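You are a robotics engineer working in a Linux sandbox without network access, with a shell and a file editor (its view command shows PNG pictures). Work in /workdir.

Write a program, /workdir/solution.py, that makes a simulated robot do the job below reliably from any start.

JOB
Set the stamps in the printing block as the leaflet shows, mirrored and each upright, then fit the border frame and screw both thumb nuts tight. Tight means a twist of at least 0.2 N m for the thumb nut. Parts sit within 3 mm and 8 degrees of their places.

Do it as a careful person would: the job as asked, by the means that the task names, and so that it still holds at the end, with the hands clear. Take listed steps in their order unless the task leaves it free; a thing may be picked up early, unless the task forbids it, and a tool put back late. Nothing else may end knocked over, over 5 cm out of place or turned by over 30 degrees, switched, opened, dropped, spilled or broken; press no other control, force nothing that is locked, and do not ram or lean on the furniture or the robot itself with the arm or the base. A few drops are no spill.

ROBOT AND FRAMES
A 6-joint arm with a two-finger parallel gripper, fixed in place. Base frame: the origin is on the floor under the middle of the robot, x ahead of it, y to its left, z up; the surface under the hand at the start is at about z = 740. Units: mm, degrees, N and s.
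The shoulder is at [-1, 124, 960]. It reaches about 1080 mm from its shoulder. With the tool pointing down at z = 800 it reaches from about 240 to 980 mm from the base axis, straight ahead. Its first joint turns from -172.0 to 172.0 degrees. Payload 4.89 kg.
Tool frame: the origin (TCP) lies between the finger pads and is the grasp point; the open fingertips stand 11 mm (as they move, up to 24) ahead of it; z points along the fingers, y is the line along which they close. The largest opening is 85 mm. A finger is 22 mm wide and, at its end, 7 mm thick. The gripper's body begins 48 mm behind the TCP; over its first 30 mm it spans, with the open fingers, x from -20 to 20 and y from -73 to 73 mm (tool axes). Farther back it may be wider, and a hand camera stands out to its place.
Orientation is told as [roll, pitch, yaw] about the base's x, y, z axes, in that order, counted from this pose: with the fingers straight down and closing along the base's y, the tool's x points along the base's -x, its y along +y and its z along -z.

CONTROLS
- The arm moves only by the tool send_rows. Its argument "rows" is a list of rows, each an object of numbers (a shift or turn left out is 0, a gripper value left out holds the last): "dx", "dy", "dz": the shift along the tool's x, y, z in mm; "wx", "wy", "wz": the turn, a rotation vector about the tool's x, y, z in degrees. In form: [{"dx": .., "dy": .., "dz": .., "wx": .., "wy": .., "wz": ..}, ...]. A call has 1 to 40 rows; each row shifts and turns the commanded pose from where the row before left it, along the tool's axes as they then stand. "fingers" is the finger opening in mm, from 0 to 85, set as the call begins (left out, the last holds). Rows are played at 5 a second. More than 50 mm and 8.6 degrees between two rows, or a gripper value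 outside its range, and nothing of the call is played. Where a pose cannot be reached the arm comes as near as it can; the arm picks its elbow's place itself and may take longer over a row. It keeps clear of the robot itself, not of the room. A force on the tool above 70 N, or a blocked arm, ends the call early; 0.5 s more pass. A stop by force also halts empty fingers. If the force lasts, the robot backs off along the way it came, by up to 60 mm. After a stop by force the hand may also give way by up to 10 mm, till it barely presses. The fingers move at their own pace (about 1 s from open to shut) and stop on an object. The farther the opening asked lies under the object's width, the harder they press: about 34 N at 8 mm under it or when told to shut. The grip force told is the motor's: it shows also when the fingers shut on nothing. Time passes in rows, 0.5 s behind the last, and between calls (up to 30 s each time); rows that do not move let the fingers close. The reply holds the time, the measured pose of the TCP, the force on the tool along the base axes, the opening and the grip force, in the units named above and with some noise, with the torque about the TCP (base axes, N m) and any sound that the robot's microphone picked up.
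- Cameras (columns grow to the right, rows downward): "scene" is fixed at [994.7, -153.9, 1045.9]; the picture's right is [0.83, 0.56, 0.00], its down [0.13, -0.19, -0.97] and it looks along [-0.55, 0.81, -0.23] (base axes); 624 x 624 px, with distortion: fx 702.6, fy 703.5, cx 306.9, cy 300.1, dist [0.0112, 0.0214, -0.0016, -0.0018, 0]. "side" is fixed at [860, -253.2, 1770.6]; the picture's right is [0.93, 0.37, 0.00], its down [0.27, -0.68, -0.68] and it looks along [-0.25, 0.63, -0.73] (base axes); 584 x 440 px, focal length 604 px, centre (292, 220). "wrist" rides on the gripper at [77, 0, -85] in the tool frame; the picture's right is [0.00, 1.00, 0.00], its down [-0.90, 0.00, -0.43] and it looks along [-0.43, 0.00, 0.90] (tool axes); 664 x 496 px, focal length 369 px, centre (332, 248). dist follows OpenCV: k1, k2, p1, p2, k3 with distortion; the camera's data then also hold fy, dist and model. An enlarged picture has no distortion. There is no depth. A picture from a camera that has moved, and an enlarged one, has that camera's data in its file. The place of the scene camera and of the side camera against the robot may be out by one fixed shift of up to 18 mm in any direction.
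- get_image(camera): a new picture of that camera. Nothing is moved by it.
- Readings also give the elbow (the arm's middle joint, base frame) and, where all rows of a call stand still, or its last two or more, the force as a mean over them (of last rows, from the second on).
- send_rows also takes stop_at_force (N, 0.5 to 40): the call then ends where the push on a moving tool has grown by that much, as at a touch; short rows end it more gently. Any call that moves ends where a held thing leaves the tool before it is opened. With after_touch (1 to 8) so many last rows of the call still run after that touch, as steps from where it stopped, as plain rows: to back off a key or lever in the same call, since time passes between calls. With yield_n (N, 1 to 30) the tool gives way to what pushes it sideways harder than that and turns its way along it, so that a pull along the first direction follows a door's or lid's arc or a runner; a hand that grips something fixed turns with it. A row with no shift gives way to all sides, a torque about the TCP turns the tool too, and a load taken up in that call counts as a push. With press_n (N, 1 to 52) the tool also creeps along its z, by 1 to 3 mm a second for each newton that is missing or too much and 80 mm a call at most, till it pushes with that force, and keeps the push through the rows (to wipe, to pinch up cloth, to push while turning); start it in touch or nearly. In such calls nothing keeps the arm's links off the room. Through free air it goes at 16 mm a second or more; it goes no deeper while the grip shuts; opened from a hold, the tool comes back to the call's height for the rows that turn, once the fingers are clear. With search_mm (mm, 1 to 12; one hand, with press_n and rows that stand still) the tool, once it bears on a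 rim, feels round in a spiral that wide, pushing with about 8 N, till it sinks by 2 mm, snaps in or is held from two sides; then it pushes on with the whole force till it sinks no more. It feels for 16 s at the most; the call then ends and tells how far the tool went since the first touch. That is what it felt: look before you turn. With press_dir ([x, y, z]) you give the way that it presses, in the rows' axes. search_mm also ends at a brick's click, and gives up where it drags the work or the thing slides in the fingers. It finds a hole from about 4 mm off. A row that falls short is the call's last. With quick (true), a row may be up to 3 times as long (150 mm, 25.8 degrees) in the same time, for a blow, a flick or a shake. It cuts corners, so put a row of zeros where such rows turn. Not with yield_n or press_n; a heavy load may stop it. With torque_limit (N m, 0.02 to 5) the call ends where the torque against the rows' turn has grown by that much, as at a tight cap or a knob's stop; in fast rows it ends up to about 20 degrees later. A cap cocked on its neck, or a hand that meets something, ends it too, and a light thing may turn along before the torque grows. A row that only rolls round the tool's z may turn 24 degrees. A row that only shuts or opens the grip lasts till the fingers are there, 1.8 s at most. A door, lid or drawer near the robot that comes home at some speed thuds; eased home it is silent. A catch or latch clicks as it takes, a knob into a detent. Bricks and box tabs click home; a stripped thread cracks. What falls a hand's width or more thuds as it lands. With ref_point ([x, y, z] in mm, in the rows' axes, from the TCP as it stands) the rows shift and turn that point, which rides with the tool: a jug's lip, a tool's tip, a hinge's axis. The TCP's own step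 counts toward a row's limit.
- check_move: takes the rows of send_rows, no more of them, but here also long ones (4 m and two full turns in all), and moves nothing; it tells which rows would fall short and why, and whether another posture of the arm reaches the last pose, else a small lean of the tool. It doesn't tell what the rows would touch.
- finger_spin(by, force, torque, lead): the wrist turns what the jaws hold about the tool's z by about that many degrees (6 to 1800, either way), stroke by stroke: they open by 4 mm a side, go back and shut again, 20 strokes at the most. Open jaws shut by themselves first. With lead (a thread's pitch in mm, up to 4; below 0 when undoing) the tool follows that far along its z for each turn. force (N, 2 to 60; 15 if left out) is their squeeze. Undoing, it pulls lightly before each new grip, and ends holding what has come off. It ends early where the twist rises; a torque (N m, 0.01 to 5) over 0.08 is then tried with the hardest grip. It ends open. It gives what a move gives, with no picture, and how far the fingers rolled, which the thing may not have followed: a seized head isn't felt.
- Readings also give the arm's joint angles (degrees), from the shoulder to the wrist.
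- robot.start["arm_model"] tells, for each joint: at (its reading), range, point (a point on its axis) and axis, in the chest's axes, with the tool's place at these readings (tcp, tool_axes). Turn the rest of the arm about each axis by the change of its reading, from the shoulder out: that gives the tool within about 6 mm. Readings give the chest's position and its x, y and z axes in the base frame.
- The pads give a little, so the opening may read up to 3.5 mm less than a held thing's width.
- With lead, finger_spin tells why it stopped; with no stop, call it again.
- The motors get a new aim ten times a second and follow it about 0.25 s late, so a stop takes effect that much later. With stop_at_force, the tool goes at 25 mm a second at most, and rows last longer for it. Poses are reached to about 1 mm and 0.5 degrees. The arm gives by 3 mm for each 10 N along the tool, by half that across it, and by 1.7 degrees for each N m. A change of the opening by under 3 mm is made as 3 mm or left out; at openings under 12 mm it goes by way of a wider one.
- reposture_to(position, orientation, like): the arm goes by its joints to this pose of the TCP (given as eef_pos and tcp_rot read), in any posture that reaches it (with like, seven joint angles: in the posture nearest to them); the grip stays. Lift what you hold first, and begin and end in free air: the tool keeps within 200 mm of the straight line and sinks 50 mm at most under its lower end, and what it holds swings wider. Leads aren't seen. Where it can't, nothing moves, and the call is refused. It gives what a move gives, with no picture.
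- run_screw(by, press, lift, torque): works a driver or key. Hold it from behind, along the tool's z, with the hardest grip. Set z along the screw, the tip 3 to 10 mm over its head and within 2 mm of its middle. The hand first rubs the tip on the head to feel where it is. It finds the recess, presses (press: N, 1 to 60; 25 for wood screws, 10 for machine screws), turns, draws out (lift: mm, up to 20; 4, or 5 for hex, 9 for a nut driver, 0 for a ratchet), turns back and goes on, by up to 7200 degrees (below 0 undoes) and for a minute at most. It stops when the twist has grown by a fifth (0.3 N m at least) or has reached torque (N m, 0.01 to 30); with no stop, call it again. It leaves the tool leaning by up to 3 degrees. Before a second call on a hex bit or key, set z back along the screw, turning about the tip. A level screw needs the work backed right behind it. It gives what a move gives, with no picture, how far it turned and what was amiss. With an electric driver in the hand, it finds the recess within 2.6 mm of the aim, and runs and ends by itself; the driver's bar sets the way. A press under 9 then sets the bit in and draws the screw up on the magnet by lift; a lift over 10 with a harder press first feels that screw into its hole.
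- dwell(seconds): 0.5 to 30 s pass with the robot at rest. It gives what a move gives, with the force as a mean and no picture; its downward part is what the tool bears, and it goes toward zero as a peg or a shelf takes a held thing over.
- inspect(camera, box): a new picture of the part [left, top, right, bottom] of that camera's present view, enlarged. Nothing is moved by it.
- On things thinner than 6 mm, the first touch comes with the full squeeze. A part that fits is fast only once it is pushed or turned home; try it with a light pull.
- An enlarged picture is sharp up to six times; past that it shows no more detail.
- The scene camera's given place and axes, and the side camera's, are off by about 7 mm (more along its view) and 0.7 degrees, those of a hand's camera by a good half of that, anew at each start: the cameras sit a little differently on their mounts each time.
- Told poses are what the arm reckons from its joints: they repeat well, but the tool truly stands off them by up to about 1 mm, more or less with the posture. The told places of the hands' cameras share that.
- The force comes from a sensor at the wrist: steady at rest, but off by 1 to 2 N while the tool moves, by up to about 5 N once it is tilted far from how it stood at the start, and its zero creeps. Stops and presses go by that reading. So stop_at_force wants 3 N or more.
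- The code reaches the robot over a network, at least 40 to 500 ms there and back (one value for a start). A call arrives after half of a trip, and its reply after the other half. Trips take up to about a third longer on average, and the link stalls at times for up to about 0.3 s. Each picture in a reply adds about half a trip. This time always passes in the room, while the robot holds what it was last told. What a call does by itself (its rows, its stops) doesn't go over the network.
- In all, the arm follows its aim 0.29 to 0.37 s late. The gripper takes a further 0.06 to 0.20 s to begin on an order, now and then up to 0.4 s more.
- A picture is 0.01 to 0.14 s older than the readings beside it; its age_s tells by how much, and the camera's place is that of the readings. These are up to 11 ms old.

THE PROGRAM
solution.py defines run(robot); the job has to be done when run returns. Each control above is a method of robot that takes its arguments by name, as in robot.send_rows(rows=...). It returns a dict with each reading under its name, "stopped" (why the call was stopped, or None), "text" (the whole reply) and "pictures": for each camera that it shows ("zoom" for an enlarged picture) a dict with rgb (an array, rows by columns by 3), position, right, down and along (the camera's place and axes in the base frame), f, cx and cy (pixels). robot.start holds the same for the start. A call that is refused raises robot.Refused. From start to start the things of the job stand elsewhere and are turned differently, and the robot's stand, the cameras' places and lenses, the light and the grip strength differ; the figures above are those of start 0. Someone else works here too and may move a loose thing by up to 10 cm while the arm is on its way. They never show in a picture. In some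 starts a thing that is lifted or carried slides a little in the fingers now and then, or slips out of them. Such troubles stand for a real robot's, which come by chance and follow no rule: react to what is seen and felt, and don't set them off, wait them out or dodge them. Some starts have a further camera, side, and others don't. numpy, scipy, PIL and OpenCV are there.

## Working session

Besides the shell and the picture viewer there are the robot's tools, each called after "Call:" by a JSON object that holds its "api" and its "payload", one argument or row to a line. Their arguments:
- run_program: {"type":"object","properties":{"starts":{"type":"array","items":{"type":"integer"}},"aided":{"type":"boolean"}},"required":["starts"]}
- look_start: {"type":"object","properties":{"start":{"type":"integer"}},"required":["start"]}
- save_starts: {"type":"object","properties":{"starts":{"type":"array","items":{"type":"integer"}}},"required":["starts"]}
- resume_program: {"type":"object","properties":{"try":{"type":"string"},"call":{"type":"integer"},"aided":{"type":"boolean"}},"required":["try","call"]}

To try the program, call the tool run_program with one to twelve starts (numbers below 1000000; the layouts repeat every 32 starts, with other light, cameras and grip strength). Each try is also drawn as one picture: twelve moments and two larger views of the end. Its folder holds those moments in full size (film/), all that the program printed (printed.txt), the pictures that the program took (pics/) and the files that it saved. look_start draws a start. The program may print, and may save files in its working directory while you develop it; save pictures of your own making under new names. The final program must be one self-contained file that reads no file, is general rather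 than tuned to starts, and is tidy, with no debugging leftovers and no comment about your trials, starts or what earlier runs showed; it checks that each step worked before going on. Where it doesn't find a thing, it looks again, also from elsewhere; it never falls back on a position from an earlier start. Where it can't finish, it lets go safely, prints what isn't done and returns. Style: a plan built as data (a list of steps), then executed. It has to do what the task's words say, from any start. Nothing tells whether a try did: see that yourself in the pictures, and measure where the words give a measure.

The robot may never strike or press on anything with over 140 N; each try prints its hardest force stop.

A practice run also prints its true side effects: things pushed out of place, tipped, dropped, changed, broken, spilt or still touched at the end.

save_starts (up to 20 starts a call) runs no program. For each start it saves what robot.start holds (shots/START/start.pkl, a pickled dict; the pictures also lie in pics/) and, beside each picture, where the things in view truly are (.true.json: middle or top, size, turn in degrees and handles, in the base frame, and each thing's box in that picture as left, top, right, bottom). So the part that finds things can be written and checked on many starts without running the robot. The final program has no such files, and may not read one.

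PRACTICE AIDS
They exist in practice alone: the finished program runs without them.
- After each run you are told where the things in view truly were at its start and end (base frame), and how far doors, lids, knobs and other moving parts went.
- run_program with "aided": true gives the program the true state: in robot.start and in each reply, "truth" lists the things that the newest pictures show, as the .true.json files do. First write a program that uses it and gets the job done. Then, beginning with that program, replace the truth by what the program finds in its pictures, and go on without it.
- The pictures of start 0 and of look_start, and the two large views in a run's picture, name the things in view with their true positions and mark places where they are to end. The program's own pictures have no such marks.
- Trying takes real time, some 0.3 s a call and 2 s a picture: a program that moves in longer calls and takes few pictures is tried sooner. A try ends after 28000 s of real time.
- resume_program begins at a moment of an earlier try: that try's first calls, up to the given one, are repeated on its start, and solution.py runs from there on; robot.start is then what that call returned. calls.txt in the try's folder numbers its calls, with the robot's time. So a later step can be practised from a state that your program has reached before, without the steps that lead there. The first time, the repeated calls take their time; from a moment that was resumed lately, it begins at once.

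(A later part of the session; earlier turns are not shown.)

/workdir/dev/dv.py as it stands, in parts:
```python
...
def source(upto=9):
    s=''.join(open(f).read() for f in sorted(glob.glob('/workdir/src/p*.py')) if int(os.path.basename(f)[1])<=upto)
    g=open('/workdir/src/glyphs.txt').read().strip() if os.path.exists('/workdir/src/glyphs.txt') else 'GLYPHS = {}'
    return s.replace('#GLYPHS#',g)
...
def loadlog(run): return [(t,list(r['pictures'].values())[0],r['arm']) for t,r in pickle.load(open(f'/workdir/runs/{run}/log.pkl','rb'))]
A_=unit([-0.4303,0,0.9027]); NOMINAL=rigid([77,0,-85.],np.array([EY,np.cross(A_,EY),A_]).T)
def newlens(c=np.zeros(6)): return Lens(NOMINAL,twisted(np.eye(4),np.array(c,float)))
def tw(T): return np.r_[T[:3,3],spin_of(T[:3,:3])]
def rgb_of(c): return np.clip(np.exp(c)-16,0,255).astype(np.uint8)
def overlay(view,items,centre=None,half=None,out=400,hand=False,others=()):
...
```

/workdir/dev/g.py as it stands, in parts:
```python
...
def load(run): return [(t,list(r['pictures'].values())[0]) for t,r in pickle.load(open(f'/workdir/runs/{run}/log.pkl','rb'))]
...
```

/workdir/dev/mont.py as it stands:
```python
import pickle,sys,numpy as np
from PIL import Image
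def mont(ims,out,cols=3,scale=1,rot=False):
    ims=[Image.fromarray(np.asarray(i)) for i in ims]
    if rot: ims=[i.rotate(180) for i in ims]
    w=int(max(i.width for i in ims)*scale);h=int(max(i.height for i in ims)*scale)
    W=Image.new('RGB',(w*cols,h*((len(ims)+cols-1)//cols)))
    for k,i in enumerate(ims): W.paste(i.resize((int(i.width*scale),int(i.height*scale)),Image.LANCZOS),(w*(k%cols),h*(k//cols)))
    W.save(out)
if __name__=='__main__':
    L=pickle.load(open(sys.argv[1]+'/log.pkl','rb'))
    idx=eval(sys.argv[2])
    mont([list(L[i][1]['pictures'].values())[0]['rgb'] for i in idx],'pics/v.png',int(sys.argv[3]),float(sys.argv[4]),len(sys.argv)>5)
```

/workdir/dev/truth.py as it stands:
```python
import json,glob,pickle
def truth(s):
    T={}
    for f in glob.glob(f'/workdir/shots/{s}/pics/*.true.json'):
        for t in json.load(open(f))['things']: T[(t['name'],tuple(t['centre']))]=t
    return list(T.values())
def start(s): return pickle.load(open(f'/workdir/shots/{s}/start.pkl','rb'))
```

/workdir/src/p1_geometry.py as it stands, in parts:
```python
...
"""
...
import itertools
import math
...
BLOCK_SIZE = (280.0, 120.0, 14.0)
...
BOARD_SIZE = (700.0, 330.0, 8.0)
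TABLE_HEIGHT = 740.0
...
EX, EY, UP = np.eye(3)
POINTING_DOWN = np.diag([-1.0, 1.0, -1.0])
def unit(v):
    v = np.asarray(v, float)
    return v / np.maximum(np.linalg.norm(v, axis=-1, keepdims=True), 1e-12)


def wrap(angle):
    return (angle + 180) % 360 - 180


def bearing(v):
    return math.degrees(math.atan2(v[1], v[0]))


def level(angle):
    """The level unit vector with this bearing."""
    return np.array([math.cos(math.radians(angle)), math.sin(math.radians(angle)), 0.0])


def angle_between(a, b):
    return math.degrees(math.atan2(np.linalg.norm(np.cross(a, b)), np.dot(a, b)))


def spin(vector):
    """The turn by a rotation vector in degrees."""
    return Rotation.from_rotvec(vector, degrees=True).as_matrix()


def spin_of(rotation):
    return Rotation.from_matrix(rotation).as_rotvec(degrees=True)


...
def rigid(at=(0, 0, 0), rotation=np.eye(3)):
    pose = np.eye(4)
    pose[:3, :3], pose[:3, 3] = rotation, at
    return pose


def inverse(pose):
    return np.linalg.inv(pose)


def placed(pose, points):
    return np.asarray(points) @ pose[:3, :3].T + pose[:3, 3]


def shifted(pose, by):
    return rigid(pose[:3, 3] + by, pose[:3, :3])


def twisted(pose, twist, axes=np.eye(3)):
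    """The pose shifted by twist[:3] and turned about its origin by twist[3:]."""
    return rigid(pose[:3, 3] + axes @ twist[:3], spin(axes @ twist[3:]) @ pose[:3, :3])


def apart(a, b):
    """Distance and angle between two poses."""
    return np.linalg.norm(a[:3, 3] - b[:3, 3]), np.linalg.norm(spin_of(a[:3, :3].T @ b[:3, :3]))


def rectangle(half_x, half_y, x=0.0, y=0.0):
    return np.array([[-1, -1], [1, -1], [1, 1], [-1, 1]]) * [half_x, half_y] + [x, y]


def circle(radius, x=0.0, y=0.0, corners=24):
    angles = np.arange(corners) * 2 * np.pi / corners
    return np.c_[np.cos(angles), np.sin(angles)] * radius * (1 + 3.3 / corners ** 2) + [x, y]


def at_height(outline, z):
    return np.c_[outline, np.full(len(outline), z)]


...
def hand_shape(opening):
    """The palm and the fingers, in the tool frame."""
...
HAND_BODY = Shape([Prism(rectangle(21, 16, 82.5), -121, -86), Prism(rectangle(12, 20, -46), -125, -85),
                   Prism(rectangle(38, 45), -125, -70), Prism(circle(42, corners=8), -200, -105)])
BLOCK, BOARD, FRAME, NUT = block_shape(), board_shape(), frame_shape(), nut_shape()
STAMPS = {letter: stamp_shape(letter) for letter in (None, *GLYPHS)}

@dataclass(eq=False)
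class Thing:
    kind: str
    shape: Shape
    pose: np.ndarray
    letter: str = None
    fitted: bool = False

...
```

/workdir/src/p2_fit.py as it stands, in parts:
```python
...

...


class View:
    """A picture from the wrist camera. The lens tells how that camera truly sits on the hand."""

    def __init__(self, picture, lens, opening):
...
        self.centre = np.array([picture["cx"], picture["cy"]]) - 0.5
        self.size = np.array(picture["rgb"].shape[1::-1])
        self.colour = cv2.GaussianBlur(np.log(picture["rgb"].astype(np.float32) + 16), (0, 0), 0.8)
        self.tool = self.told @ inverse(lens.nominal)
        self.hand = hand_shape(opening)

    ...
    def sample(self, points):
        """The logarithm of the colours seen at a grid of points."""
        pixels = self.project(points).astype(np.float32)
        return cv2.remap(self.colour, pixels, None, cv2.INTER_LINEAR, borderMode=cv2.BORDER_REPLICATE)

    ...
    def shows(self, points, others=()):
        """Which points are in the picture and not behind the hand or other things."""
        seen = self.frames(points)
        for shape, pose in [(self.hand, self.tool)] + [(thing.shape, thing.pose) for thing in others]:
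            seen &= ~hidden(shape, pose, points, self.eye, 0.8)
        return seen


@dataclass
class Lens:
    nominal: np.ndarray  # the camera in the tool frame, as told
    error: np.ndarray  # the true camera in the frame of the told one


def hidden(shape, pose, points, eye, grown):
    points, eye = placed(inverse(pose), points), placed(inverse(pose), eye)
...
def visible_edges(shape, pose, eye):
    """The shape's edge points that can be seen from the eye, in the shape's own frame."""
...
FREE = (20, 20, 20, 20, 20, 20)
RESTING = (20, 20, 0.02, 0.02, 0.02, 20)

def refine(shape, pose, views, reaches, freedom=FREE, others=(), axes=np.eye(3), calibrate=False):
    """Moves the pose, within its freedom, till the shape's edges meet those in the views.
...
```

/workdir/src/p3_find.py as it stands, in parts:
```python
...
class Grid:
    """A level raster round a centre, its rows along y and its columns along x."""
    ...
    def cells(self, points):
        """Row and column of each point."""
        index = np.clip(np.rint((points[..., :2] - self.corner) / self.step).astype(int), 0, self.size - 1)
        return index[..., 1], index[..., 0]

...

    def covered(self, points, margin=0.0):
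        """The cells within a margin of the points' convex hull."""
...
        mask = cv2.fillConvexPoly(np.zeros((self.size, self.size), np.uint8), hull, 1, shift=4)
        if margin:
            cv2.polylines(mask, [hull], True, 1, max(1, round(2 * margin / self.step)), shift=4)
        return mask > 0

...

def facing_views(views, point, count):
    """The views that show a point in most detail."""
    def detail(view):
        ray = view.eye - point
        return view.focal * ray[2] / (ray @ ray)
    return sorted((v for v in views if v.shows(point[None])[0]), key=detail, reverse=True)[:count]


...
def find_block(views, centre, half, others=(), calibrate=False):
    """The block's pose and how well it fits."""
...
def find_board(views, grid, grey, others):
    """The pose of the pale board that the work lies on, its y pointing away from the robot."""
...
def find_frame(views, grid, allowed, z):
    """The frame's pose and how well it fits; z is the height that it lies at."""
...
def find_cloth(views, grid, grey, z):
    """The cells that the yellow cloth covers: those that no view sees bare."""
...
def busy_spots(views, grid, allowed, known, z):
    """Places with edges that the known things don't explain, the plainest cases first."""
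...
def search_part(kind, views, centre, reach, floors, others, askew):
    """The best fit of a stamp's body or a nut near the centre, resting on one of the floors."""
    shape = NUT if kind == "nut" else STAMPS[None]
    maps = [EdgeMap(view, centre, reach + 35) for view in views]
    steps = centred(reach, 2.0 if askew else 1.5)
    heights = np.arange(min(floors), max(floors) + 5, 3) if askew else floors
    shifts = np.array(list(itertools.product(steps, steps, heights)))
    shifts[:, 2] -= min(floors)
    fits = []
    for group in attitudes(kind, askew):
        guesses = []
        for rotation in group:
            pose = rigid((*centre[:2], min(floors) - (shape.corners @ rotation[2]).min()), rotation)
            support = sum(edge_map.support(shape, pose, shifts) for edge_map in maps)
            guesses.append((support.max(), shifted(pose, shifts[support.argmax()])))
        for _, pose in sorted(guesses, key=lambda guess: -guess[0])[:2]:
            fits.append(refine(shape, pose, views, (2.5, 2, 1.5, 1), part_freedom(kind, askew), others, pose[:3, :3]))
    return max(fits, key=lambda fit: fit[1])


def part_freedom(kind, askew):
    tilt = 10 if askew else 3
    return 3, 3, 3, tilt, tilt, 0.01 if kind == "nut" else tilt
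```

```bash
cd /workdir
python3 - <<'E'
import pickle
s=pickle.load(open('/workdir/shots/4/start.pkl','rb')); print(s['arm_model']); print(s['joint angles'],s['eef_pos'],s['tcp_rot'])
E
head -c 900 runs/012_start0/printed.txt
cd src; cat > p4_arm.py <<'E'
# ---------------------------------------------------------------- the room and the arm

class Trouble(Exception):
    """A step went otherwise than planned; it may be tried again."""


def surface_points(shape, step):
    """Points spread over the faces of a shape."""
    points = []
    for solid in shape.solids:
        low, high = solid.corners.min(0), solid.corners.max(0)
        axes = [np.linspace(a, b, 2 + int((b - a) / step)) for a, b in zip(low, high)]
        lattice = np.stack(np.meshgrid(*axes), -1).reshape(-1, 3)
        depth = (solid.offsets - lattice @ solid.normals.T).min(1)
        points.append(lattice[(depth > -1) & (depth < step / 2)])
    return np.vstack(points)


@functools.cache
def finger_points(opening):
    return surface_points(hand_shape(opening), 4.5)


BODY_POINTS = surface_points(HAND_BODY, 10)
BALL = unit([p for p in itertools.product((-1, 0, 1), (-1, 0, 1), (-1, 0)) if any(p)])


class Linkage:
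    """The arm's geometry, for the posture that it starts in."""

    def __init__(self, start):
        model, chest = start["arm_model"], np.array(start["chest position"])
        joints, axes = np.array(model["point"]) + chest, np.array(model["axis"])
        tcp, ahead, across = np.array(model["tcp"]) + chest, np.array(model["tool_axes"][2]), unit(axes[1])
        self.base, self.hand = joints[0], (tcp - joints[5]) @ ahead
        wrist = tcp - self.hand * ahead
        self.offset, self.link = (wrist - self.base) @ across, (joints[4] - wrist) @ axes[5]
        self.stretch = sum(np.linalg.norm(np.cross(joints[b] - joints[a], across)) for a, b in ((1, 3), (3, 4)))

    def radius(self, point):
        return math.hypot(*(point - self.base)[:2])

    def wrist(self, at, ahead):
        """The wrist's centre, the normal of the arm's plane and the axis of the fifth joint."""
        centre = at - self.hand * ahead
        aside = math.degrees(math.asin(min(1, self.offset / self.radius(centre))))
        across = level(bearing(centre - self.base) - aside + 90)
        return centre, across, unit(np.cross(across, ahead))

    def roll(self, pose):
        """The angle of the last joint."""
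        fifth = self.wrist(pose[:3, 3], pose[:3, 2])[2]
        return math.degrees(math.atan2(-fifth @ pose[:3, 1], fifth @ pose[:3, 0]))

    def pose(self, at, ahead, roll):
        x = spin(ahead * roll) @ self.wrist(at, ahead)[2]
        return rigid(at, np.array([x, np.cross(ahead, x), ahead]).T)

    def reaches(self, pose, spare=0.0):
        centre, across, fifth = self.wrist(pose[:3, 3], pose[:3, 2])
        span = np.linalg.norm(centre + self.link * fifth - self.offset * across - self.base)
        return (span < self.stretch - 4 - spare and abs(self.roll(pose)) < 171 - spare / 2
                and min(self.radius(centre), self.radius(pose[:3, 3])) > 280 + spare
                and abs(across @ pose[:3, 2]) < 0.85)

    def points(self, pose):
        """Points on the undersides of the wrist's housings."""
        centre, across, fifth = self.wrist(pose[:3, 3], pose[:3, 2])
        fourth = centre + self.link * fifth
        middles = [centre, centre - 20 * fifth, fourth, fourth - self.offset * across / 2, fourth - self.offset * across]
        return (np.array(middles)[:, None] + 55 * BALL).reshape(-1, 3)


class Room:
    """What stands round the work, as a map of heights that the hand has to stay above."""
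    FREE_BEYOND_BOARD, LEAFLET_HALF, LEAFLET_SLOPE, CLOTH_HEIGHT = 180, 235, 1.9, 115

    def __init__(self, board):
        self.board, self.grid = board, Grid(board[:3, 3], 680, 1.0)
        self.table = board[2, 3] - BOARD_SIZE[2]
        x, y = self.on_board(self.grid.points(0))
        behind = (y - BOARD_SIZE[1] / 2 - 4) * (abs(x) < self.LEAFLET_HALF)
        self.fixed = (self.floor(self.grid.points(0)) + np.clip(behind * self.LEAFLET_SLOPE, 0, 280)).astype(np.float32)
        self.fixed[np.maximum(abs(x) - BOARD_SIZE[0] / 2, y - BOARD_SIZE[1] / 2) > self.FREE_BEYOND_BOARD] = 3000
        self.cloth = np.zeros(self.fixed.shape, bool)
        self.furnish([])

    def on_board(self, points):
        local = placed(inverse(self.board), points)
        return local[..., 0], local[..., 1]

    def beyond_board(self, points):
        x, y = self.on_board(points)
        return np.maximum(abs(x) - BOARD_SIZE[0] / 2, abs(y) - BOARD_SIZE[1] / 2)

    def floor(self, points):
        return self.table + BOARD_SIZE[2] * (self.beyond_board(points) < 0)

    def is_open(self, points, margin):
        """Which points lie on the board or within a margin round it, and not under the leaflet."""
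        x, y = self.on_board(points)
        return (self.beyond_board(points) < margin) & ((abs(x) > self.LEAFLET_HALF - 20) | (y < BOARD_SIZE[1] / 2 + 5))

    def furnish(self, things):
        """Draws the cloth and these things into the map."""
        inward = cv2.distanceTransform(self.cloth.astype(np.uint8), cv2.DIST_L2, 5)
        heights = np.maximum(self.fixed, np.float32(self.table) + np.minimum(1.3 * inward, self.CLOTH_HEIGHT))
        drawn = np.zeros_like(heights)
        tops = []
        for thing in things:
            for solid in thing.shape.solids:
                corners = placed(thing.pose, solid.corners)
                tops += [(corners[:, 2].max() + 1.5, corners)] if thing.kind != "block" or len(corners) > 8 else []
            if thing.kind == "block":
                for x in np.arange(-6.5, 7) * BLOCK_SIZE[0] / 14:
                    strip = placed(thing.pose, at_height(rectangle(BLOCK_SIZE[0] / 28, BLOCK_SIZE[1] / 2, x), 0))
                    tops.append((strip[:, 2].max(), strip))
        for top, corners in sorted(tops, key=lambda item: item[0]):
            cv2.fillConvexPoly(drawn, self.grid.hull(corners), float(top), shift=4)
        heights = np.maximum(heights, drawn)
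        self.heights = {margin: cv2.dilate(heights, cv2.getStructuringElement(cv2.MORPH_ELLIPSE, (2 * margin + 1,) * 2))
                        for margin in (0, 2, 4, 10)}

    def depth(self, points, margin):
        """How far the deepest point lies under the map, when all in it is widened by a margin."""
        return float((self.heights[margin][self.grid.cells(points)] - points[:, 2]).max())


class Arm:
    """Moves the hand and takes pictures with it."""

    def __init__(self, robot):
        self.robot, self.reading, self.linkage = robot, robot.start, Linkage(robot.start)
        self.aim, self.room = self.pose, None
        self.lens = Lens(inverse(self.pose) @ camera_pose(robot.start["pictures"]["wrist"]), np.eye(4))
        self.load = np.zeros((0, 3))  # points of what is held, in the tool frame

    @property
    def pose(self):
        turn = Rotation.from_euler("xyz", self.reading["tcp_rot"], degrees=True).as_matrix()
        return rigid(self.reading["eef_pos"], turn @ POINTING_DOWN)

    @property
    def opening(self):
        return self.reading["width"]

    def follow(self, poses, **options):
        """Sends the hand through these poses, a row each. Tells whether it got to the end."""
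        for first in range(0, len(poses), 40):
            rows = []
            for pose in poses[first:first + 40]:
                step = inverse(self.aim) @ pose
                rows.append(dict(zip(("dx", "dy", "dz", "wx", "wy", "wz"), map(float, [*step[:3, 3], *spin_of(step[:3, :3])]))))
                self.aim = pose
            self.reading = self.robot.send_rows(rows=rows, **options)
            distance, angle = apart(self.pose, self.aim)
            if self.reading["stopped"] or distance > 6 or angle > 3:
                self.aim = self.pose
                return False
        return True

    def line(self, start, end, step):
        """Poses along a straight line, with the last joint kept within its range."""
        rolls = [self.linkage.roll(pose) for pose in (start, end)]
        distance, tilt = apart(start, end)[0], angle_between(start[:3, 2], end[:3, 2])
        sweep = wrap(bearing(end[:3, 3] - self.linkage.base) - bearing(start[:3, 3] - self.linkage.base))
        count = max(1, math.ceil(distance / step), math.ceil(math.hypot(rolls[1] - rolls[0] - sweep, tilt) / 7))
        while True:
            poses = [self.linkage.pose(start[:3, 3] * (1 - t) + end[:3, 3] * t, unit(start[:3, 2] * (1 - t) + end[:3, 2] * t),
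                                       rolls[0] * (1 - t) + rolls[1] * t) for t in np.linspace(0, 1, count + 1)]
            if all(apart(a, b)[1] < 8.4 for a, b in zip(poses, poses[1:])):
                return poses[1:]
            count += 1 + count // 8

    def shortfall(self, pose, opening):
        """How far the hand must rise from this pose to be well clear of everything."""
        if self.room is None:
            return 0.0
        hand = placed(pose, np.vstack([finger_points(round(opening)), BODY_POINTS, self.load]))
        return self.room.depth(np.vstack([hand, self.linkage.points(pose)]), 10) + 15

    def route(self, goal, opening):
        """Rows to the goal: up, across above everything and down; by way of open space if need be."""
        ways = [[self.aim, goal]]
        if self.room:
            hub = self.linkage.base + 560 * level(bearing(self.room.board[:3, 3] - self.linkage.base))
            ways.append([self.aim, *[self.linkage.pose(hub, end[:3, 2], self.linkage.roll(end)) for end in ways[0]], goal])
        for way in ways:
            height = min(self.aim[2, 3], goal[2, 3])
            for _ in range(4):
                stops = [shifted(pose, UP * (height - pose[2, 3] if 0 < k < len(way) - 1 else max(0, height - pose[2, 3])))
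                         for k, pose in enumerate(way)]
                across = [stops[0]] + [pose for a, b in zip(stops, stops[1:]) for pose in self.line(a, b, 45)]
                lacking = [(self.shortfall(pose, opening), pose[2, 3]) for pose in across]
                needed = max([z + lack for lack, z in lacking if lack > 0], default=None)
                if needed is None and all(map(self.linkage.reaches, across[1:])):
                    rise, sink = [self.line(a, b, 30) + [b] if apart(a, b)[0] > 0.1 else []
                                  for a, b in ((self.aim, stops[0]), (stops[-1], goal))]
                    return rise + across[1:] + [stops[-1]] + sink
                if needed is None or needed > self.room.table + 380:
                    break
                height = needed + 3
        raise Trouble("there is no clear way for the hand")

    def travel(self, goal, fingers=None):
        options = {} if fingers is None else {"fingers": float(fingers)}
        if not self.follow(self.route(goal, max(self.opening, fingers or 0)) + [goal], **options):
            raise Trouble(f"the hand stopped on its way ({self.reading['stopped']})")

    def settle(self, goal):
        """A short move that ends within half a millimetre of the goal, as a rule."""
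        self.follow(self.line(self.aim, goal, 10) + [goal])
        for _ in range(3):
            distance, angle = apart(self.pose, goal)
            if distance < 0.55 and angle < 0.5:
                break
            error = goal[:3, 3] - self.pose[:3, 3], spin_of(goal[:3, :3] @ self.pose[:3, :3].T) * (angle >= 0.5)
            self.follow([twisted(self.aim, 0.8 * np.concatenate(error))] * 2)
        self.aim = goal

    def feel(self, by, force=4.0):
        """Moves slowly by this shift. Tells whether the hand touched something on the way."""
        return not self.follow(self.line(self.aim, shifted(self.aim, by), 1.5), stop_at_force=force)

    def grip(self, opening):
        self.follow([self.aim] * 3, fingers=float(opening))

    def view(self, box=None):
        """A picture, enlarged to a box if one is given."""
        if box is None:
            picture = self.robot.get_image(camera="wrist")["pictures"]["wrist"]
        else:
            picture = self.robot.inspect(camera="wrist", box=[float(side) for side in box])["pictures"]["zoom"]
        return View(picture, self.lens, self.opening)

    def pixel(self, pose, point):
        """Where a point shows with the hand at a pose, and the pixels there to a millimetre."""
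        local = placed(inverse(pose @ self.lens.nominal @ self.lens.error), point)
        scale = self.focal / max(local[2], 1e-3)
        return local[:2] * scale + self.picture_size / 2, scale

    def close_up(self, point, half):
        """An enlarged picture of all within a distance of the point."""
        centre, scale = self.pixel(self.pose, point)
        extent = self.picture_size / 2 / np.clip(self.picture_size[1] / 2 / (half * scale), 1, 6)
        centre = np.clip(centre, extent, self.picture_size - extent)
        return self.view([*(centre - extent), *(centre + extent)])

    def face(self, point, offset, heading=None):
        """Brings the camera to the point plus the offset, or as near as it gets, with the point in view.

        Without a heading the hand turns as little as it can.
        """
        inward = unit((self.linkage.base - point) * [1, 1, 0])
        leans = [np.eye(3)] + [spin(level(way) * tilt) for tilt in (18, 36) for way in range(0, 360, 45)]
        turns = [self.aim[:3, :3]] + [lean @ spin(UP * yaw) @ POINTING_DOWN for lean in leans for yaw in range(0, 360, 15)]
        wanted = self.aim[:3, :3] if heading is None else spin(UP * heading) @ POINTING_DOWN
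        for retreat in (0, 40, 80, 130, 200):
            eye, choices = point + offset + retreat * (inward + UP / 3), []
            for turn in turns:
                pose = rigid(eye - turn @ self.lens.nominal[:3, 3], turn)
                miss = abs(self.pixel(pose, point)[0] / self.picture_size - (0.5, 0.33)) / (0.36, 0.2)
                if miss.max() < 1:
                    effort = abs(self.linkage.roll(pose) - self.linkage.roll(self.aim)) * (heading is None)
                    choices.append((effort + 2 * angle_between(turn[:, 2], -UP) + apart(pose, rigid(rotation=wanted))[1], pose))
            for _, pose in sorted(choices, key=lambda choice: choice[0]):
                if self.linkage.reaches(pose, 10) and self.shortfall(pose, self.opening) <= 0:
                    return self.travel(pose)
        raise Trouble("the camera can't get a view there")


E
python3 - <<'E'
s=open('p4_arm.py').read()
s=s.replace('''        self.lens = Lens(inverse(self.pose) @ camera_pose(robot.start["pictures"]["wrist"]), np.eye(4))
''','''        picture = robot.start["pictures"]["wrist"]
        self.lens = Lens(inverse(self.pose) @ camera_pose(picture), np.eye(4))
        self.focal, self.picture_size = picture["f"], np.array(picture["rgb"].shape[1::-1])
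''')
open('p4_arm.py','w').write(s)
s=open('p2_fit.py').read()
s=s.replace('''        self.told = rigid(picture["position"], np.array([picture[k] for k in ("right", "down", "along")]).T)
        self.lens, self.focal = lens, picture["f"]
''','''        self.told, self.lens, self.focal = camera_pose(picture), lens, picture["f"]
''')
s=s.replace('''class View:''','''def camera_pose(picture):
    return rigid(picture["position"], np.array([picture[axis] for axis in ("right", "down", "along")]).T)


class View:''')
open('p2_fit.py','w').write(s)
s=open('p3_find.py').read()
s=s.replace('''    def covered(self, points, margin=0.0):
        """The cells within a margin of the points' convex hull."""
        hull = cv2.convexHull(((points[:, :2] - self.corner) / self.step * 16).astype(np.int32))
''','''    def hull(self, points):
        """The points' convex hull, in sixteenths of a cell."""
        return cv2.convexHull(((points[:, :2] - self.corner) / self.step * 16).astype(np.int32))

    def covered(self, points, margin=0.0):
        """The cells within a margin of the points' convex hull."""
        hull = self.hull(points)
''')
open('p3_find.py','w').write(s)
s=open('p1_geometry.py').read()
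s=s.replace("import itertools","import functools\nimport itertools")
open('p1_geometry.py','w').write(s)
E
cd ../dev; python3 - <<'E'
from dv import *
for s in range(0,32,5):
    st=start(s)
    class Rb: start=st
    a=Arm(Rb); print(s,tw(inverse(NOMINAL)@a.lens.nominal),round(a.linkage.roll(a.pose),1),st['joint angles'][-1],a.pose[:3,3],a.linkage.base,apart(a.pose,a.linkage.pose(a.pose[:3,3],a.pose[:3,2],a.linkage.roll(a.pose))),round(a.linkage.stretch))
print(len(BODY_POINTS),len(finger_points(28)))
E
```

```text
{'at': [19.15, -8.09, 0.0, 108.28, 100.2, 89.96, 19.16], 'range': [[-170.0, 170.0], [-95.0, 112.0], [0.0, 0.0], [2.0, 164.0], [-66.0, 273.0], [-170.0, 170.0], [-175.0, 175.0]], 'point': [[60.0, 0.0, 0.0], [14.7, 130.4, 0.0], [14.7, 130.4, 0.0], [1.2, -13.0, 420.8], [365.7, 113.5, 351.4], [324.0, 233.5, 351.4], [418.5, 266.4, 251.5]], 'axis': [[0.0, 0.0, 1.0], [-0.328, 0.9447, 0.0], [0.0, 0.0, 0.0], [-0.328, 0.9447, 0.0], [0.328, -0.9447, 0.0], [-0.9447, -0.328, -0.0002], [0.0, 0.0007, -1.0]], 'slides': [False, False, False, False, False, False, False], 'tcp': [418.5, 266.5, 109.4], 'tool_axes': [[-1.0, 0.0002, 0.0], [0.0002, 1.0, 0.0007], [0.0, 0.0007, -1.0]]}
[19.1, -8.1, 0.0, 108.3, 100.2, 90.0, 19.2] [418.6, 266.4, 1069.4] [0.0, 0.0, 0.0]
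{'stopped': None, 'text': 'every row is in reach', 'every row is in reach': '', 'truth': [{'name': 'printing block', 'centre': [496.0, 525.0, 761.0], 'size': [280.0, 120.0, 26.0], 'yaw': -45.0, 'tilt': 0, 'foot_top_z': [748.0, 774.0]}, {'name': 'letter y stamp', 'centre': [797.0, 312.0, 753.0], 'size': [18.0, 18.0, 26.0], 'yaw': -46.0, 'tilt': 0, 'foot_top_z': [740.0, 765.0]}, {'name': 'letter o stamp', 'centre': [316.0, 612.0, 761.0], 'size': [18.0, 18.0, 26.0], 'yaw': 84.0, 'tilt': 0, 'foot_top_z': [748.0, 773.0]}, {'name': 'letter u stamp', 'centre': [747.0, 287.0, 761.0], 'size': [18.0, 18.0, 26.0], 'yaw': 134.0, 'tilt': 0, 'foot_top_z': [748.0, 773.0]}, {'name': 'flower stamp', 'centre': [377.0, 690.0, 761.0], 'size': [18.0, 18.0, 26.0], 'yaw': 148.0, 'tilt': 0, 'foot_top_z': [748.0, 773.0]}, {'name': 'letter a stamp', 'centre': [471.0, 744.0, 761.0], 'size': [18.0, 18.0, 26.0], 'ya0 [ 0.6   0.32  0.26  0.02  0.03 -0.07] 26.4 26.4 [ 370.   303.6 1064.5] [ 59.9   0.1 960. ] (np.float64(0.0), np.float64(6.59532608201037e-16)) 817
5 [ 0.4  -0.24 -0.08 -0.07  0.07 -0.07] 24.2 24.2 [ 494.3  342.7 1019.6] [ 59.9   0.  959.9] (np.float64(0.0), np.float64(2.5347871138873674e-15)) 817
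10 [-0.37 -0.04  0.09  0.04 -0.04  0.03] 43.8 43.9 [286.7 404.5 998.1] [ 60.1   0.1 960.2] (np.float64(0.0), np.float64(3.7644817756951904e-15)) 817
15 [-0.67  0.14  0.18 -0.06 -0.04 -0.05] 92.2 92.2 [ -91.3  435.2 1007.1] [ 60.1   0.  960.1] (np.float64(0.0), np.float64(4.6583511995367235e-15)) 817
20 [ 0.17 -0.29  0.16  0.01 -0.04 -0.05] 27.4 27.3 [ 458.7  356.6 1011.6] [ 60.1   0.1 960.1] (np.float64(0.0), np.float64(1.7959445263619263e-15)) 817
25 [-0.15 -0.54 -0.03 -0.01  0.18  0.02] -3.2 -3.2 [ 550.9  106.3 1025.5] [ 60.1   0.1 959.9] (np.float64(0.0), np.float64(2.781372480076921e-16)) 817
30 [ 0.25  0.54  0.26 -0.02  0.01 -0.06] 42.3 42.3 [ 370.3  463.7 1017.7] [ 60.1   0.  960.2] (np.float64(0.0), np.float64(1.0167039219057531e-14)) 817
868 2670
```

```bash
cd /workdir/dev; python3 - <<'E'
from dv import *
for run in ('007_start0',):
  for t,p,a in loadlog(run)[::2]:
    T=rigid(a['eef_pos'],Rotation.from_euler('xyz',a['tcp_rot'],degrees=True).as_matrix()@POINTING_DOWN)
    print(t,tw(inverse(T)@camera_pose(p)@inverse(NOMINAL)),a['eef_pos'],a['tcp_rot'])
E
grep -h "eef_pos" ../runs/007_start0/calls.txt | head -2; head -5 ../runs/007_start0/calls.txt | cut -c1-200
```

```text
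block [-0.84  0.03  0.5   0.05 -0.05 -0.08] [450.1, 479.3, 973.6] [0.2, 0.2, 45.1]
block [-0.61 -0.33 -0.14 -0.   -0.01 -0.01] [458.1, 600.8, 824.0] [0.0, 20.1, 45.2]
block [-0.57  0.1   0.23 -0.03  0.04 -0.07] [558.4, 474.3, 820.6] [-0.2, -0.1, 45.2]
block [-0.36  0.64  0.24  0.02 -0.02 -0.07] [456.1, 565.1, 830.4] [0.1, 0.2, -45.0]
block [-0.29 -0.47 -0.04  0.05 -0.   -0.06] [535.6, 485.8, 829.7] [0.1, -0.1, 134.8]
block [-0.44 -0.48  0.01  0.02  0.06 -0.07] [575.5, 445.9, 918.2] [0.2, -20.1, 134.8]
nut [-0.69 -0.19  0.34 -0.02  0.   -0.02] [788.3, 366.4, 829.1] [-0.1, 0.1, 45.2]
nut [-0.43  0.6   0.01  0.01 -0.01 -0.08] [788.8, 361.9, 828.9] [-0.1, 0.1, -30.1]
nut [-0.28 -0.58  0.06  0.06  0.02 -0.02] [784.4, 367.3, 828.9] [0.0, 0.1, 110.1]
nut [-0.86  0.23  0.34 -0.03  0.02 -0.08] [756.7, 353.0, 820.9] [-0.1, -30.1, 20.1]
pre [-0.43  0.8   0.29 -0.   -0.03 -0.1 ] [685.7, 445.7, 829.7] [0.0, 0.1, -33.9]
held [-0.28  0.69 -0.02 -0.   -0.04 -0.1 ] [686.1, 445.6, 829.5] [0.0, 0.1, -33.9]
over [-0.33  0.52  0.47  0.04  0.   -0.03] [478.8, 569.2, 814.9] [0.0, 0.2, -44.7]
in [-0.22  0.66  0.05  0.02 -0.01 -0.  ] [479.3, 569.5, 792.0] [0.0, 0.2, -44.7]
out [-0.42  0.44  0.04  0.04 -0.01 -0.02] [479.4, 569.7, 837.0] [0.0, 0.2, -44.7]
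1 2.5 s send_rows
2 2.7 s get_image
3 3.0 s inspect
4 5.5 s send_rows
5 5.7 s get_image
```

```bash
cd /workdir/src; python3 - <<'E'
s=open('p4_arm.py').read()
s=s.replace('''self.lens = Lens(inverse(self.pose) @ camera_pose(picture), np.eye(4))
        self.focal, self.picture_size = picture["f"], np.array(picture["rgb"].shape[1::-1])''','''self.lens, self.focal, self.picture_size = Lens(), picture["f"], np.array(picture["rgb"].shape[1::-1])''')
s=s.replace("self.lens.nominal","CAMERA_MOUNT")
open('p4_arm.py','w').write(s)
s=open('p2_fit.py').read()
s=s.replace('''@dataclass
class Lens:
    nominal: np.ndarray  # the camera in the tool frame, as told
    error: np.ndarray  # the true camera in the frame of the told one


''','')
s=s.replace('''def camera_pose(picture):
    return rigid(picture["position"], np.array([picture[axis] for axis in ("right", "down", "along")]).T)


''','''class Lens:
    """Holds the pose of the true wrist camera in the frame of the told one."""
    error = np.eye(4)


''')
s=s.replace('''        self.told, self.lens, self.focal = camera_pose(picture), lens, picture["f"]
''','''        self.told = rigid(picture["position"], np.array([picture[axis] for axis in ("right", "down", "along")]).T)
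        self.lens, self.focal = lens, picture["f"]
''').replace("lens.nominal","CAMERA_MOUNT").replace('''"""A picture from the wrist camera. The lens tells how that camera truly sits on the hand."""''','''"""A picture from the wrist camera."""''')
open('p2_fit.py','w').write(s)
s=open('p1_geometry.py').read()
s=s.replace("BLOCK, BOARD, FRAME, NUT =","CAMERA_MOUNT = rigid((77, 0, -85), spin(EY * -25.49) @ spin(UP * 90))\nBLOCK, BOARD, FRAME, NUT =")
open('p1_geometry.py','w').write(s)
s=open('p3_find.py').read()
s=s.replace('''def facing_views(views, point, count):
    """The views that show a point in most detail."""
''','''def facing_views(views, point, count, half=0.0):
    """The views that show all within a distance of a point in most detail."""
''').replace("if v.shows(point[None])[0])","if v.shows(point + at_height(circle(half, corners=6), 0)).all())")
i=s.index("        for _, pose in sorted(guesses")
s=s[:i]+'''        for _, pose in sorted(guesses, key=lambda guess: -guess[0])[:2]:
            pose, share = refine(shape, pose, views, (2.5, 2, 1.5, 1), ASKEW if askew else RESTING, others)
            edges = [placed(pose, visible_edges(shape, pose, view.eye)["at"]) for view in views]
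            in_view = np.mean([view.shows(points, others).mean() for view, points in zip(views, edges)])
            fits.append((pose, share * min(1, in_view / 0.7)))
    return max(fits, key=lambda fit: fit[1])


'''
open('p3_find.py','w').write(s)
s=open('p2_fit.py').read()
s=s.replace("RESTING = (20, 20, 0.02, 0.02, 0.02, 20)","ASKEW = (3, 3, 3, 10, 10, 10)\nRESTING = (20, 20, 0.1, 0.1, 0.1, 20)")
open('p2_fit.py','w').write(s)
s=open('../dev/dv.py').read()
i=s.index("A_=unit"); j=s.index("def tw(")
s=s[:i]+"def newlens(c=np.zeros(6)):\n    l=Lens(); l.error=twisted(np.eye(4),np.array(c,float)); return l\n"+s[j:]
open('../dev/dv.py','w').write(s)
E
cat > p5_bench.py <<'E'
# ---------------------------------------------------------------- what is known about the work

class Bench:
    """Looks at the work and keeps track of where everything is."""

    def __init__(self, arm):
        self.arm, self.room, self.grey = arm, None, None
        self.block = self.frame = None
        self.parts = []  # stamps and nuts

    @property
    def things(self):
        return [thing for thing in (self.block, self.frame, *self.parts) if thing]

    def others(self, thing):
        return [other for other in self.things if other is not thing]

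    def sweep(self, rings, bearings):
        """Pictures from high up, all round the robot's front."""
        views = []
        for k, (radius, lean) in enumerate(rings):
            for way in bearings[::1 - 2 * (k % 2)]:
                at = self.arm.linkage.base * [1, 1, 0] + radius * level(way) + UP * (TABLE_HEIGHT + 300)
                goal = rigid(at, spin(UP * way) @ spin(EY * -lean) @ POINTING_DOWN)
                while abs(turn := wrap(way - bearing(self.arm.aim[:3, 3] - self.arm.linkage.base))) > 40:
                    base = rigid(self.arm.linkage.base)
                    self.arm.travel(base @ rigid(rotation=spin(UP * math.copysign(30, turn))) @ inverse(base) @ self.arm.aim)
                self.arm.travel(goal, fingers=85)
                views.append(self.arm.view())
        return views

    def get_bearings(self):
        """Finds the block and the board under it."""
        views = []
        for rings, bearings in ((((430, 0), (480, 25)), (85, 60, 35, 10)), (((420, 10),), (-70, -40, -10, 20, 50, 80, 110))):
            views += self.sweep(rings, bearings)
            pose, share = find_block(views, (350, 250), 800)
            if share > 0.25:
                self.block = Thing("block", BLOCK, pose)
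                self.grey = np.median([view.sample(placed(pose, at_height(rectangle(95, 45), 0))[None])[0]
                                       for view in facing_views(views, self.block.at, 2)], (0, 1))
                board, share = find_board(views, Grid(self.block.at, 700, 4.0), self.grey, self.things)
                if share > 0.2:
                    self.arm.room = self.room = Room(board)
                    self.room.cloth = self.cloth_in(views)
                    self.room.furnish(self.things)
                    self.overview = views
                    return
        raise Trouble("the block and the board aren't to be seen")

    def cloth_in(self, views):
        grid = Grid(self.room.board[:3, 3], 680, 2.0)
        return find_cloth(views, grid, self.grey, self.room.table + 2).repeat(2, 0).repeat(2, 1)

    def calibrate(self):
        """Finds how the camera sits on the hand, from views of the block from many sides."""
        out, views = bearing(self.block.at - self.arm.linkage.base), []
        for turn, side, aside, height in ((0, 180, 100, 310), (0, 180, 190, 190), (60, 240, 80, 215), (115, 280, 150, 200),
                                          (-60, 120, 80, 215), (-115, 80, 150, 200)):
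            self.arm.face(self.block.at, aside * level(out + side) + UP * height, out + turn)
            views += [self.arm.view(), self.arm.close_up(self.block.at, 75)]
        pose, share = find_block(views, self.block.at, 260, calibrate=True)
        if share < 0.6:
            raise Trouble("the block doesn't fit its pictures")
        self.block.pose = pose
        board, _ = find_board(self.overview + views[::2], Grid(self.block.at, 700, 4.0), self.grey, self.things)
        self.arm.room = self.room = Room(board)
        self.room.cloth = self.cloth_in(self.overview)
        self.room.furnish(self.things)

    def scan(self, attempt):
        """Detailed pictures of the whole board and the table round it, from other places at each attempt."""
        views, board, (width, height) = [], self.room.board, self.arm.picture_size
        across, along = ((0, 0), (45, 60), (-45, -60))[attempt % 3]
        for k, x in enumerate(np.linspace(340, -340, 5) + along):
            for y in np.array((-170, -20, 130))[::1 - 2 * (k % 2)] + across:
                try:
                    self.arm.face(placed(board, (x, y, 0)), board[:3, :3] @ (0, -80, 320), bearing(board[:, 1]))
                except Trouble:
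                    continue
                views += [self.arm.view((left, 0, left + width * 2 / 3, height * 2 / 3)) for left in (0, width / 3)]
        return views


E
cat > /workdir/dev/build.py <<'E'
import sys; sys.path.insert(0,'/workdir/dev')
from dv import source
s=source()
for f in sys.argv[1:]: s+='\n'+open(f'/workdir/dev/{f}').read()
open('/workdir/solution.py','w').write(s.rstrip()+'\n')
E
cat > /workdir/dev/x_collect.py <<'E'
import json,pickle,time
def run(robot):
    tags=[]; tag=['coarse']; v0=Arm.view
    def view(self,box=None): tags.append(tag[0]); json.dump(tags,open('tags.json','w')); return v0(self,box)
    Arm.view=view
    arm=Arm(robot); b=Bench(arm); t0=time.process_time()
    b.get_bearings(); tag[0]='cal'; b.calibrate(); tag[0]='fine'; V=b.scan(0); room=b.room
    room.cloth=b.cloth_in(b.overview+V)
    G=Grid(room.board[:3,3],480,2.); fp,q=find_frame(V,G,room.is_open(G.points(0),110),room.board[2,3]); b.frame=Thing('frame',FRAME,fp)
    G=Grid(room.board[:3,3],480,1.); ok=room.is_open(G.points(0),110)&~ndimage.binary_dilation(room.cloth,iterations=4)[room.grid.cells(G.points(0))]
    for p in busy_spots(V,G,ok,b.things+[Thing('board',BOARD,room.board)],room.table+17)[:32]:
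        W=facing_views(V,p,5,16)
        if len(W)<2 or len(b.parts)==16 or any(np.linalg.norm((t.at-p)[:2])<20 for t in b.parts): continue
        f={k:search_part(k,W,p,18,[room.table,room.table+8],b.things,False) for k in('stamp','nut')}
        k=max(f,key=lambda k:f[k][1]+.1*(k=='nut'))
        if f[k][1]+.1*(k=='nut')>.52 and all(np.linalg.norm(t.at-f[k][0][:3,3])>15 for t in b.parts): b.parts.append(Thing(k,NUT if k=='nut' else STAMPS[None],f[k][0]))
    room.furnish(b.things)
    print('parts',len(b.parts),'t',arm.reading['time_s'],'cpu',round(time.process_time()-t0),'table',room.table.round(1))
    pickle.dump(dict(lens=arm.lens.error,grey=b.grey,board=room.board,block=b.block.pose,frame=fp,parts=[(t.kind,t.pose) for t in b.parts]),open('state.pkl','wb'))
    for i in np.argsort([bearing(t.at) for t in b.parts])[::-1]:
        t=b.parts[i]; out=bearing(t.at); tag[0]=f'part{i}'
        for side,aside in ((180,20),(250,100),(110,100)):
            try: arm.face(t.at,aside*level(out+side)+UP*165); arm.close_up(t.at,22)
            except Trouble as e: print(i,e)
    tag[0]='frame'
    for side,aside in ((180,40),(250,120),(110,120)):
        arm.face(b.frame.at,aside*level(45+side)+UP*200); arm.close_up(b.frame.at,100)
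E
cd /workdir; python3 dev/build.py x_collect.py; python3 -c "
import solution as s; print(s.CAMERA_MOUNT.round(4))"
```

```text
[[  0.      -0.9027  -0.4304  77.    ]
 [  1.       0.       0.       0.    ]
 [  0.      -0.4304   0.9027 -85.    ]
 [  0.       0.       0.       1.    ]]
```

Call:
{"api": "run_program", "payload": {
  "starts": [4,9,15,24]
}}

```text
start 4: the program ran to its end; ended at 293 s after 176 calls; force stops 0; side effects: none; picture: runs/013_start4/film.png
truly, at the start (base frame, mm): printing block middle [476.0, 367.0, 759.0], turned -150.0 degrees; letter y stamp middle [843.0, 378.0, 761.0], turned -28.0 degrees; letter o stamp middle [351.0, 577.0, 761.0], turned -58.0 degrees; letter u stamp middle [652.0, 334.0, 761.0], turned -119.0 degrees; flower stamp middle [422.0, 636.0, 761.0], turned 141.0 degrees; letter a stamp middle [500.0, 712.0, 761.0], turned 123.0 degrees; letter r stamp middle [778.0, 222.0, 753.0], turned 137.0 degrees; letter e stamp middle [748.0, 395.0, 761.0], turned 173.0 degrees; letter i stamp middle [747.0, 313.0, 761.0], turned -42.0 degrees; letter n stamp middle [706.0, 253.0, 761.0], turned -63.0 degrees; letter v stamp middle [256.0, 728.0, 753.0], turned 163.0 degrees; letter i stamp middle [326.0, 657.0, 761.0], turned -41.0 degrees; letter t stamp middle [247.0, 660.0, 761.0], turned 138.0 degrees; letter e stamp middle [439.0, 804.0, 761.0], turned -79.0 degrees; letter d stamp middle [799.0, 324.0, 761.0], turned -1.0 degrees; border frame middle [602.0, 560.0, 756.0], turned -45.0 degrees
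truly, at the end (base frame, mm): printing block middle [476.0, 367.0, 759.0], turned -150.0 degrees; letter y stamp middle [843.0, 378.0, 761.0], turned -28.0 degrees; letter o stamp middle [351.0, 577.0, 761.0], turned -58.0 degrees; letter u stamp middle [652.0, 334.0, 761.0], turned -119.0 degrees; flower stamp middle [422.0, 636.0, 761.0], turned 141.0 degrees; letter a stamp middle [500.0, 712.0, 761.0], turned 123.0 degrees; letter r stamp middle [778.0, 222.0, 753.0], turned 137.0 degrees; letter e stamp middle [748.0, 395.0, 761.0], turned 173.0 degrees; letter i stamp middle [747.0, 313.0, 761.0], turned -42.0 degrees; letter n stamp middle [706.0, 253.0, 761.0], turned -63.0 degrees; letter v stamp middle [256.0, 728.0, 753.0], turned 163.0 degrees; letter i stamp middle [326.0, 657.0, 761.0], turned -41.0 degrees; letter t stamp middle [247.0, 660.0, 761.0], turned 138.0 degrees; letter e stamp middle [439.0, 804.0, 761.0], turned -79.0 degrees; letter d stamp middle [799.0, 324.0, 761.0], turned -1.0 degrees; border frame middle [602.0, 560.0, 756.0], turned -45.0 degrees
parts 15 t 114.9 cpu 48 table 742.0

start 9: the program ran to its end; ended at 247 s after 182 calls; force stops 0; side effects: none; picture: runs/013_start9/film.png
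truly, at the start (base frame, mm): printing block middle [567.0, 525.0, 761.0], turned -45.0 degrees; letter y stamp middle [944.0, 415.0, 761.0], turned -136.0 degrees; letter o stamp middle [483.0, 678.0, 761.0], turned -153.0 degrees; letter u stamp middle [912.0, 360.0, 753.0], turned 48.0 degrees; flower stamp middle [513.0, 801.0, 761.0], turned 101.0 degrees; letter a stamp middle [528.0, 738.0, 761.0], turned 141.0 degrees; letter r stamp middle [757.0, 359.0, 761.0], turned 29.0 degrees; letter e stamp middle [792.0, 491.0, 761.0], turned -59.0 degrees; letter i stamp middle [812.0, 369.0, 761.0], turned -177.0 degrees; letter n stamp middle [805.0, 287.0, 761.0], turned -159.0 degrees; letter v stamp middle [385.0, 622.0, 761.0], turned -30.0 degrees; letter i stamp middle [379.0, 721.0, 761.0], turned -2.0 degrees; letter t stamp middle [371.0, 860.0, 749.0], turned -103.0 degrees; letter e stamp middle [336.0, 735.0, 761.0], turned -115.0 degrees; letter d stamp middle [866.0, 486.0, 761.0], turned -131.0 degrees; border frame middle [673.0, 631.0, 756.0], turned -45.0 degrees
truly, at the end (base frame, mm): printing block middle [567.0, 525.0, 761.0], turned -45.0 degrees; letter y stamp middle [944.0, 415.0, 761.0], turned -136.0 degrees; letter o stamp middle [483.0, 678.0, 761.0], turned -153.0 degrees; letter u stamp middle [912.0, 360.0, 753.0], turned 48.0 degrees; flower stamp middle [513.0, 801.0, 761.0], turned 101.0 degrees; letter a stamp middle [544.0, 688.0, 761.0], turned 141.0 degrees; letter r stamp middle [757.0, 359.0, 761.0], turned 29.0 degrees; letter e stamp middle [792.0, 491.0, 761.0], turned -59.0 degrees; letter i stamp middle [812.0, 369.0, 761.0], turned -177.0 degrees; letter n stamp middle [805.0, 287.0, 761.0], turned -159.0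 degrees; letter v stamp middle [385.0, 622.0, 761.0], turned -30.0 degrees; letter i stamp middle [379.0, 721.0, 761.0], turned -2.0 degrees; letter t stamp middle [371.0, 860.0, 749.0], turned -103.0 degrees; letter e stamp middle [336.0, 735.0, 761.0], turned -115.0 degrees; letter d stamp middle [866.0, 486.0, 761.0], turned -131.0 degrees; border frame middle [673.0, 631.0, 756.0], turned -45.0 degrees
parts 16 t 95.8 cpu 36 table 742.1

start 15: the program ran to its end; ended at 238 s after 181 calls; force stops 0; side effects: none; picture: runs/013_start15/film.png
truly, at the start (base frame, mm): printing block middle [323.0, 522.0, 759.0], turned -177.0 degrees; letter y stamp middle [748.0, 456.0, 761.0], turned 156.0 degrees; letter o stamp middle [183.0, 846.0, 761.0], turned 130.0 degrees; letter u stamp middle [653.0, 311.0, 753.0], turned 31.0 degrees; flower stamp middle [80.0, 763.0, 753.0], turned -4.0 degrees; letter a stamp middle [392.0, 845.0, 761.0], turned 6.0 degrees; letter r stamp middle [672.0, 483.0, 761.0], turned 28.0 degrees; letter e stamp middle [597.0, 675.0, 761.0], turned 134.0 degrees; letter i stamp middle [509.0, 446.0, 761.0], turned 98.0 degrees; letter n stamp middle [718.0, 530.0, 761.0], turned -174.0 degrees; letter v stamp middle [259.0, 747.0, 761.0], turned 77.0 degrees; letter i stamp middle [161.0, 728.0, 761.0], turned -16.0 degrees; letter t stamp middle [167.0, 781.0, 761.0], turned 8.0 degrees; letter e stamp middle [320.0, 817.0, 761.0], turned 96.0 degrees; letter d stamp middle [551.0, 436.0, 761.0], turned -49.0 degrees; border frame middle [496.0, 666.0, 756.0], turned -45.0 degrees
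truly, at the end (base frame, mm): printing block middle [323.0, 522.0, 759.0], turned -177.0 degrees; letter y stamp middle [748.0, 456.0, 761.0], turned 156.0 degrees; letter o stamp middle [183.0, 846.0, 761.0], turned 130.0 degrees; letter u stamp middle [653.0, 311.0, 753.0], turned 31.0 degrees; flower stamp middle [80.0, 763.0, 753.0], turned -4.0 degrees; letter a stamp middle [392.0, 845.0, 761.0], turned 6.0 degrees; letter r stamp middle [672.0, 483.0, 761.0], turned 28.0 degrees; letter e stamp middle [597.0, 675.0, 761.0], turned 134.0 degrees; letter i stamp middle [509.0, 446.0, 761.0], turned 98.0 degrees; letter n stamp middle [718.0, 530.0, 761.0], turned -174.0 degrees; letter v stamp middle [259.0, 747.0, 761.0], turned 77.0 degrees; letter i stamp middle [161.0, 728.0, 761.0], turned -16.0 degrees; letter t stamp middle [167.0, 781.0, 761.0], turned 8.0 degrees; letter e stamp middle [320.0, 817.0, 761.0], turned 96.0 degrees; letter d stamp middle [551.0, 436.0, 761.0], turned -49.0 degrees; border frame middle [496.0, 666.0, 756.0], turned -45.0 degrees
parts 16 t 87.2 cpu 37 table 739.1

start 24: the program ran to its end; ended at 260 s after 181 calls; force stops 0; side effects: none; picture: runs/013_start24/film.png
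truly, at the start (base frame, mm): printing block middle [374.0, 474.0, 760.0], turned -59.0 degrees; letter y stamp middle [674.0, 520.0, 761.0], turned -103.0 degrees; letter o stamp middle [288.0, 886.0, 761.0], turned 158.0 degrees; letter u stamp middle [719.0, 532.0, 761.0], turned -11.0 degrees; flower stamp middle [153.0, 801.0, 761.0], turned -68.0 degrees; letter a stamp middle [569.0, 721.0, 761.0], turned -29.0 degrees; letter r stamp middle [683.0, 337.0, 756.0], turned -179.0 degrees; letter e stamp middle [677.0, 585.0, 761.0], turned -137.0 degrees; letter i stamp middle [593.0, 404.0, 761.0], turned 136.0 degrees; letter n stamp middle [620.0, 436.0, 761.0], turned -152.0 degrees; letter v stamp middle [170.0, 740.0, 761.0], turned 34.0 degrees; letter i stamp middle [250.0, 830.0, 761.0], turned -100.0 degrees; letter t stamp middle [132.0, 726.0, 761.0], turned -67.0 degrees; letter e stamp middle [214.0, 681.0, 761.0], turned -16.0 degrees; letter d stamp middle [646.0, 281.0, 749.0], turned -155.0 degrees; border frame middle [496.0, 666.0, 756.0], turned -45.0 degrees
truly, at the end (base frame, mm): printing block middle [374.0, 474.0, 760.0], turned -59.0 degrees; letter y stamp middle [674.0, 520.0, 761.0], turned -103.0 degrees; letter o stamp middle [288.0, 886.0, 761.0], turned 158.0 degrees; letter u stamp middle [719.0, 532.0, 761.0], turned -11.0 degrees; flower stamp middle [153.0, 801.0, 761.0], turned -68.0 degrees; letter a stamp middle [569.0, 721.0, 761.0], turned -29.0 degrees; letter r stamp middle [683.0, 337.0, 756.0], turned -179.0 degrees; letter e stamp middle [677.0, 585.0, 761.0], turned -137.0 degrees; letter i stamp middle [593.0, 404.0, 761.0], turned 136.0 degrees; letter n stamp middle [620.0, 436.0, 761.0], turned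 -152.0 degrees; letter v stamp middle [170.0, 740.0, 761.0], turned 34.0 degrees; letter i stamp middle [250.0, 830.0, 761.0], turned -100.0 degrees; letter t stamp middle [132.0, 726.0, 761.0], turned -67.0 degrees; letter e stamp middle [274.0, 740.0, 761.0], turned -16.0 degrees; letter d stamp middle [646.0, 281.0, 749.0], turned -155.0 degrees; border frame middle [496.0, 666.0, 756.0], turned -45.0 degrees
parts 16 t 96.7 cpu 44 table 739.3
```

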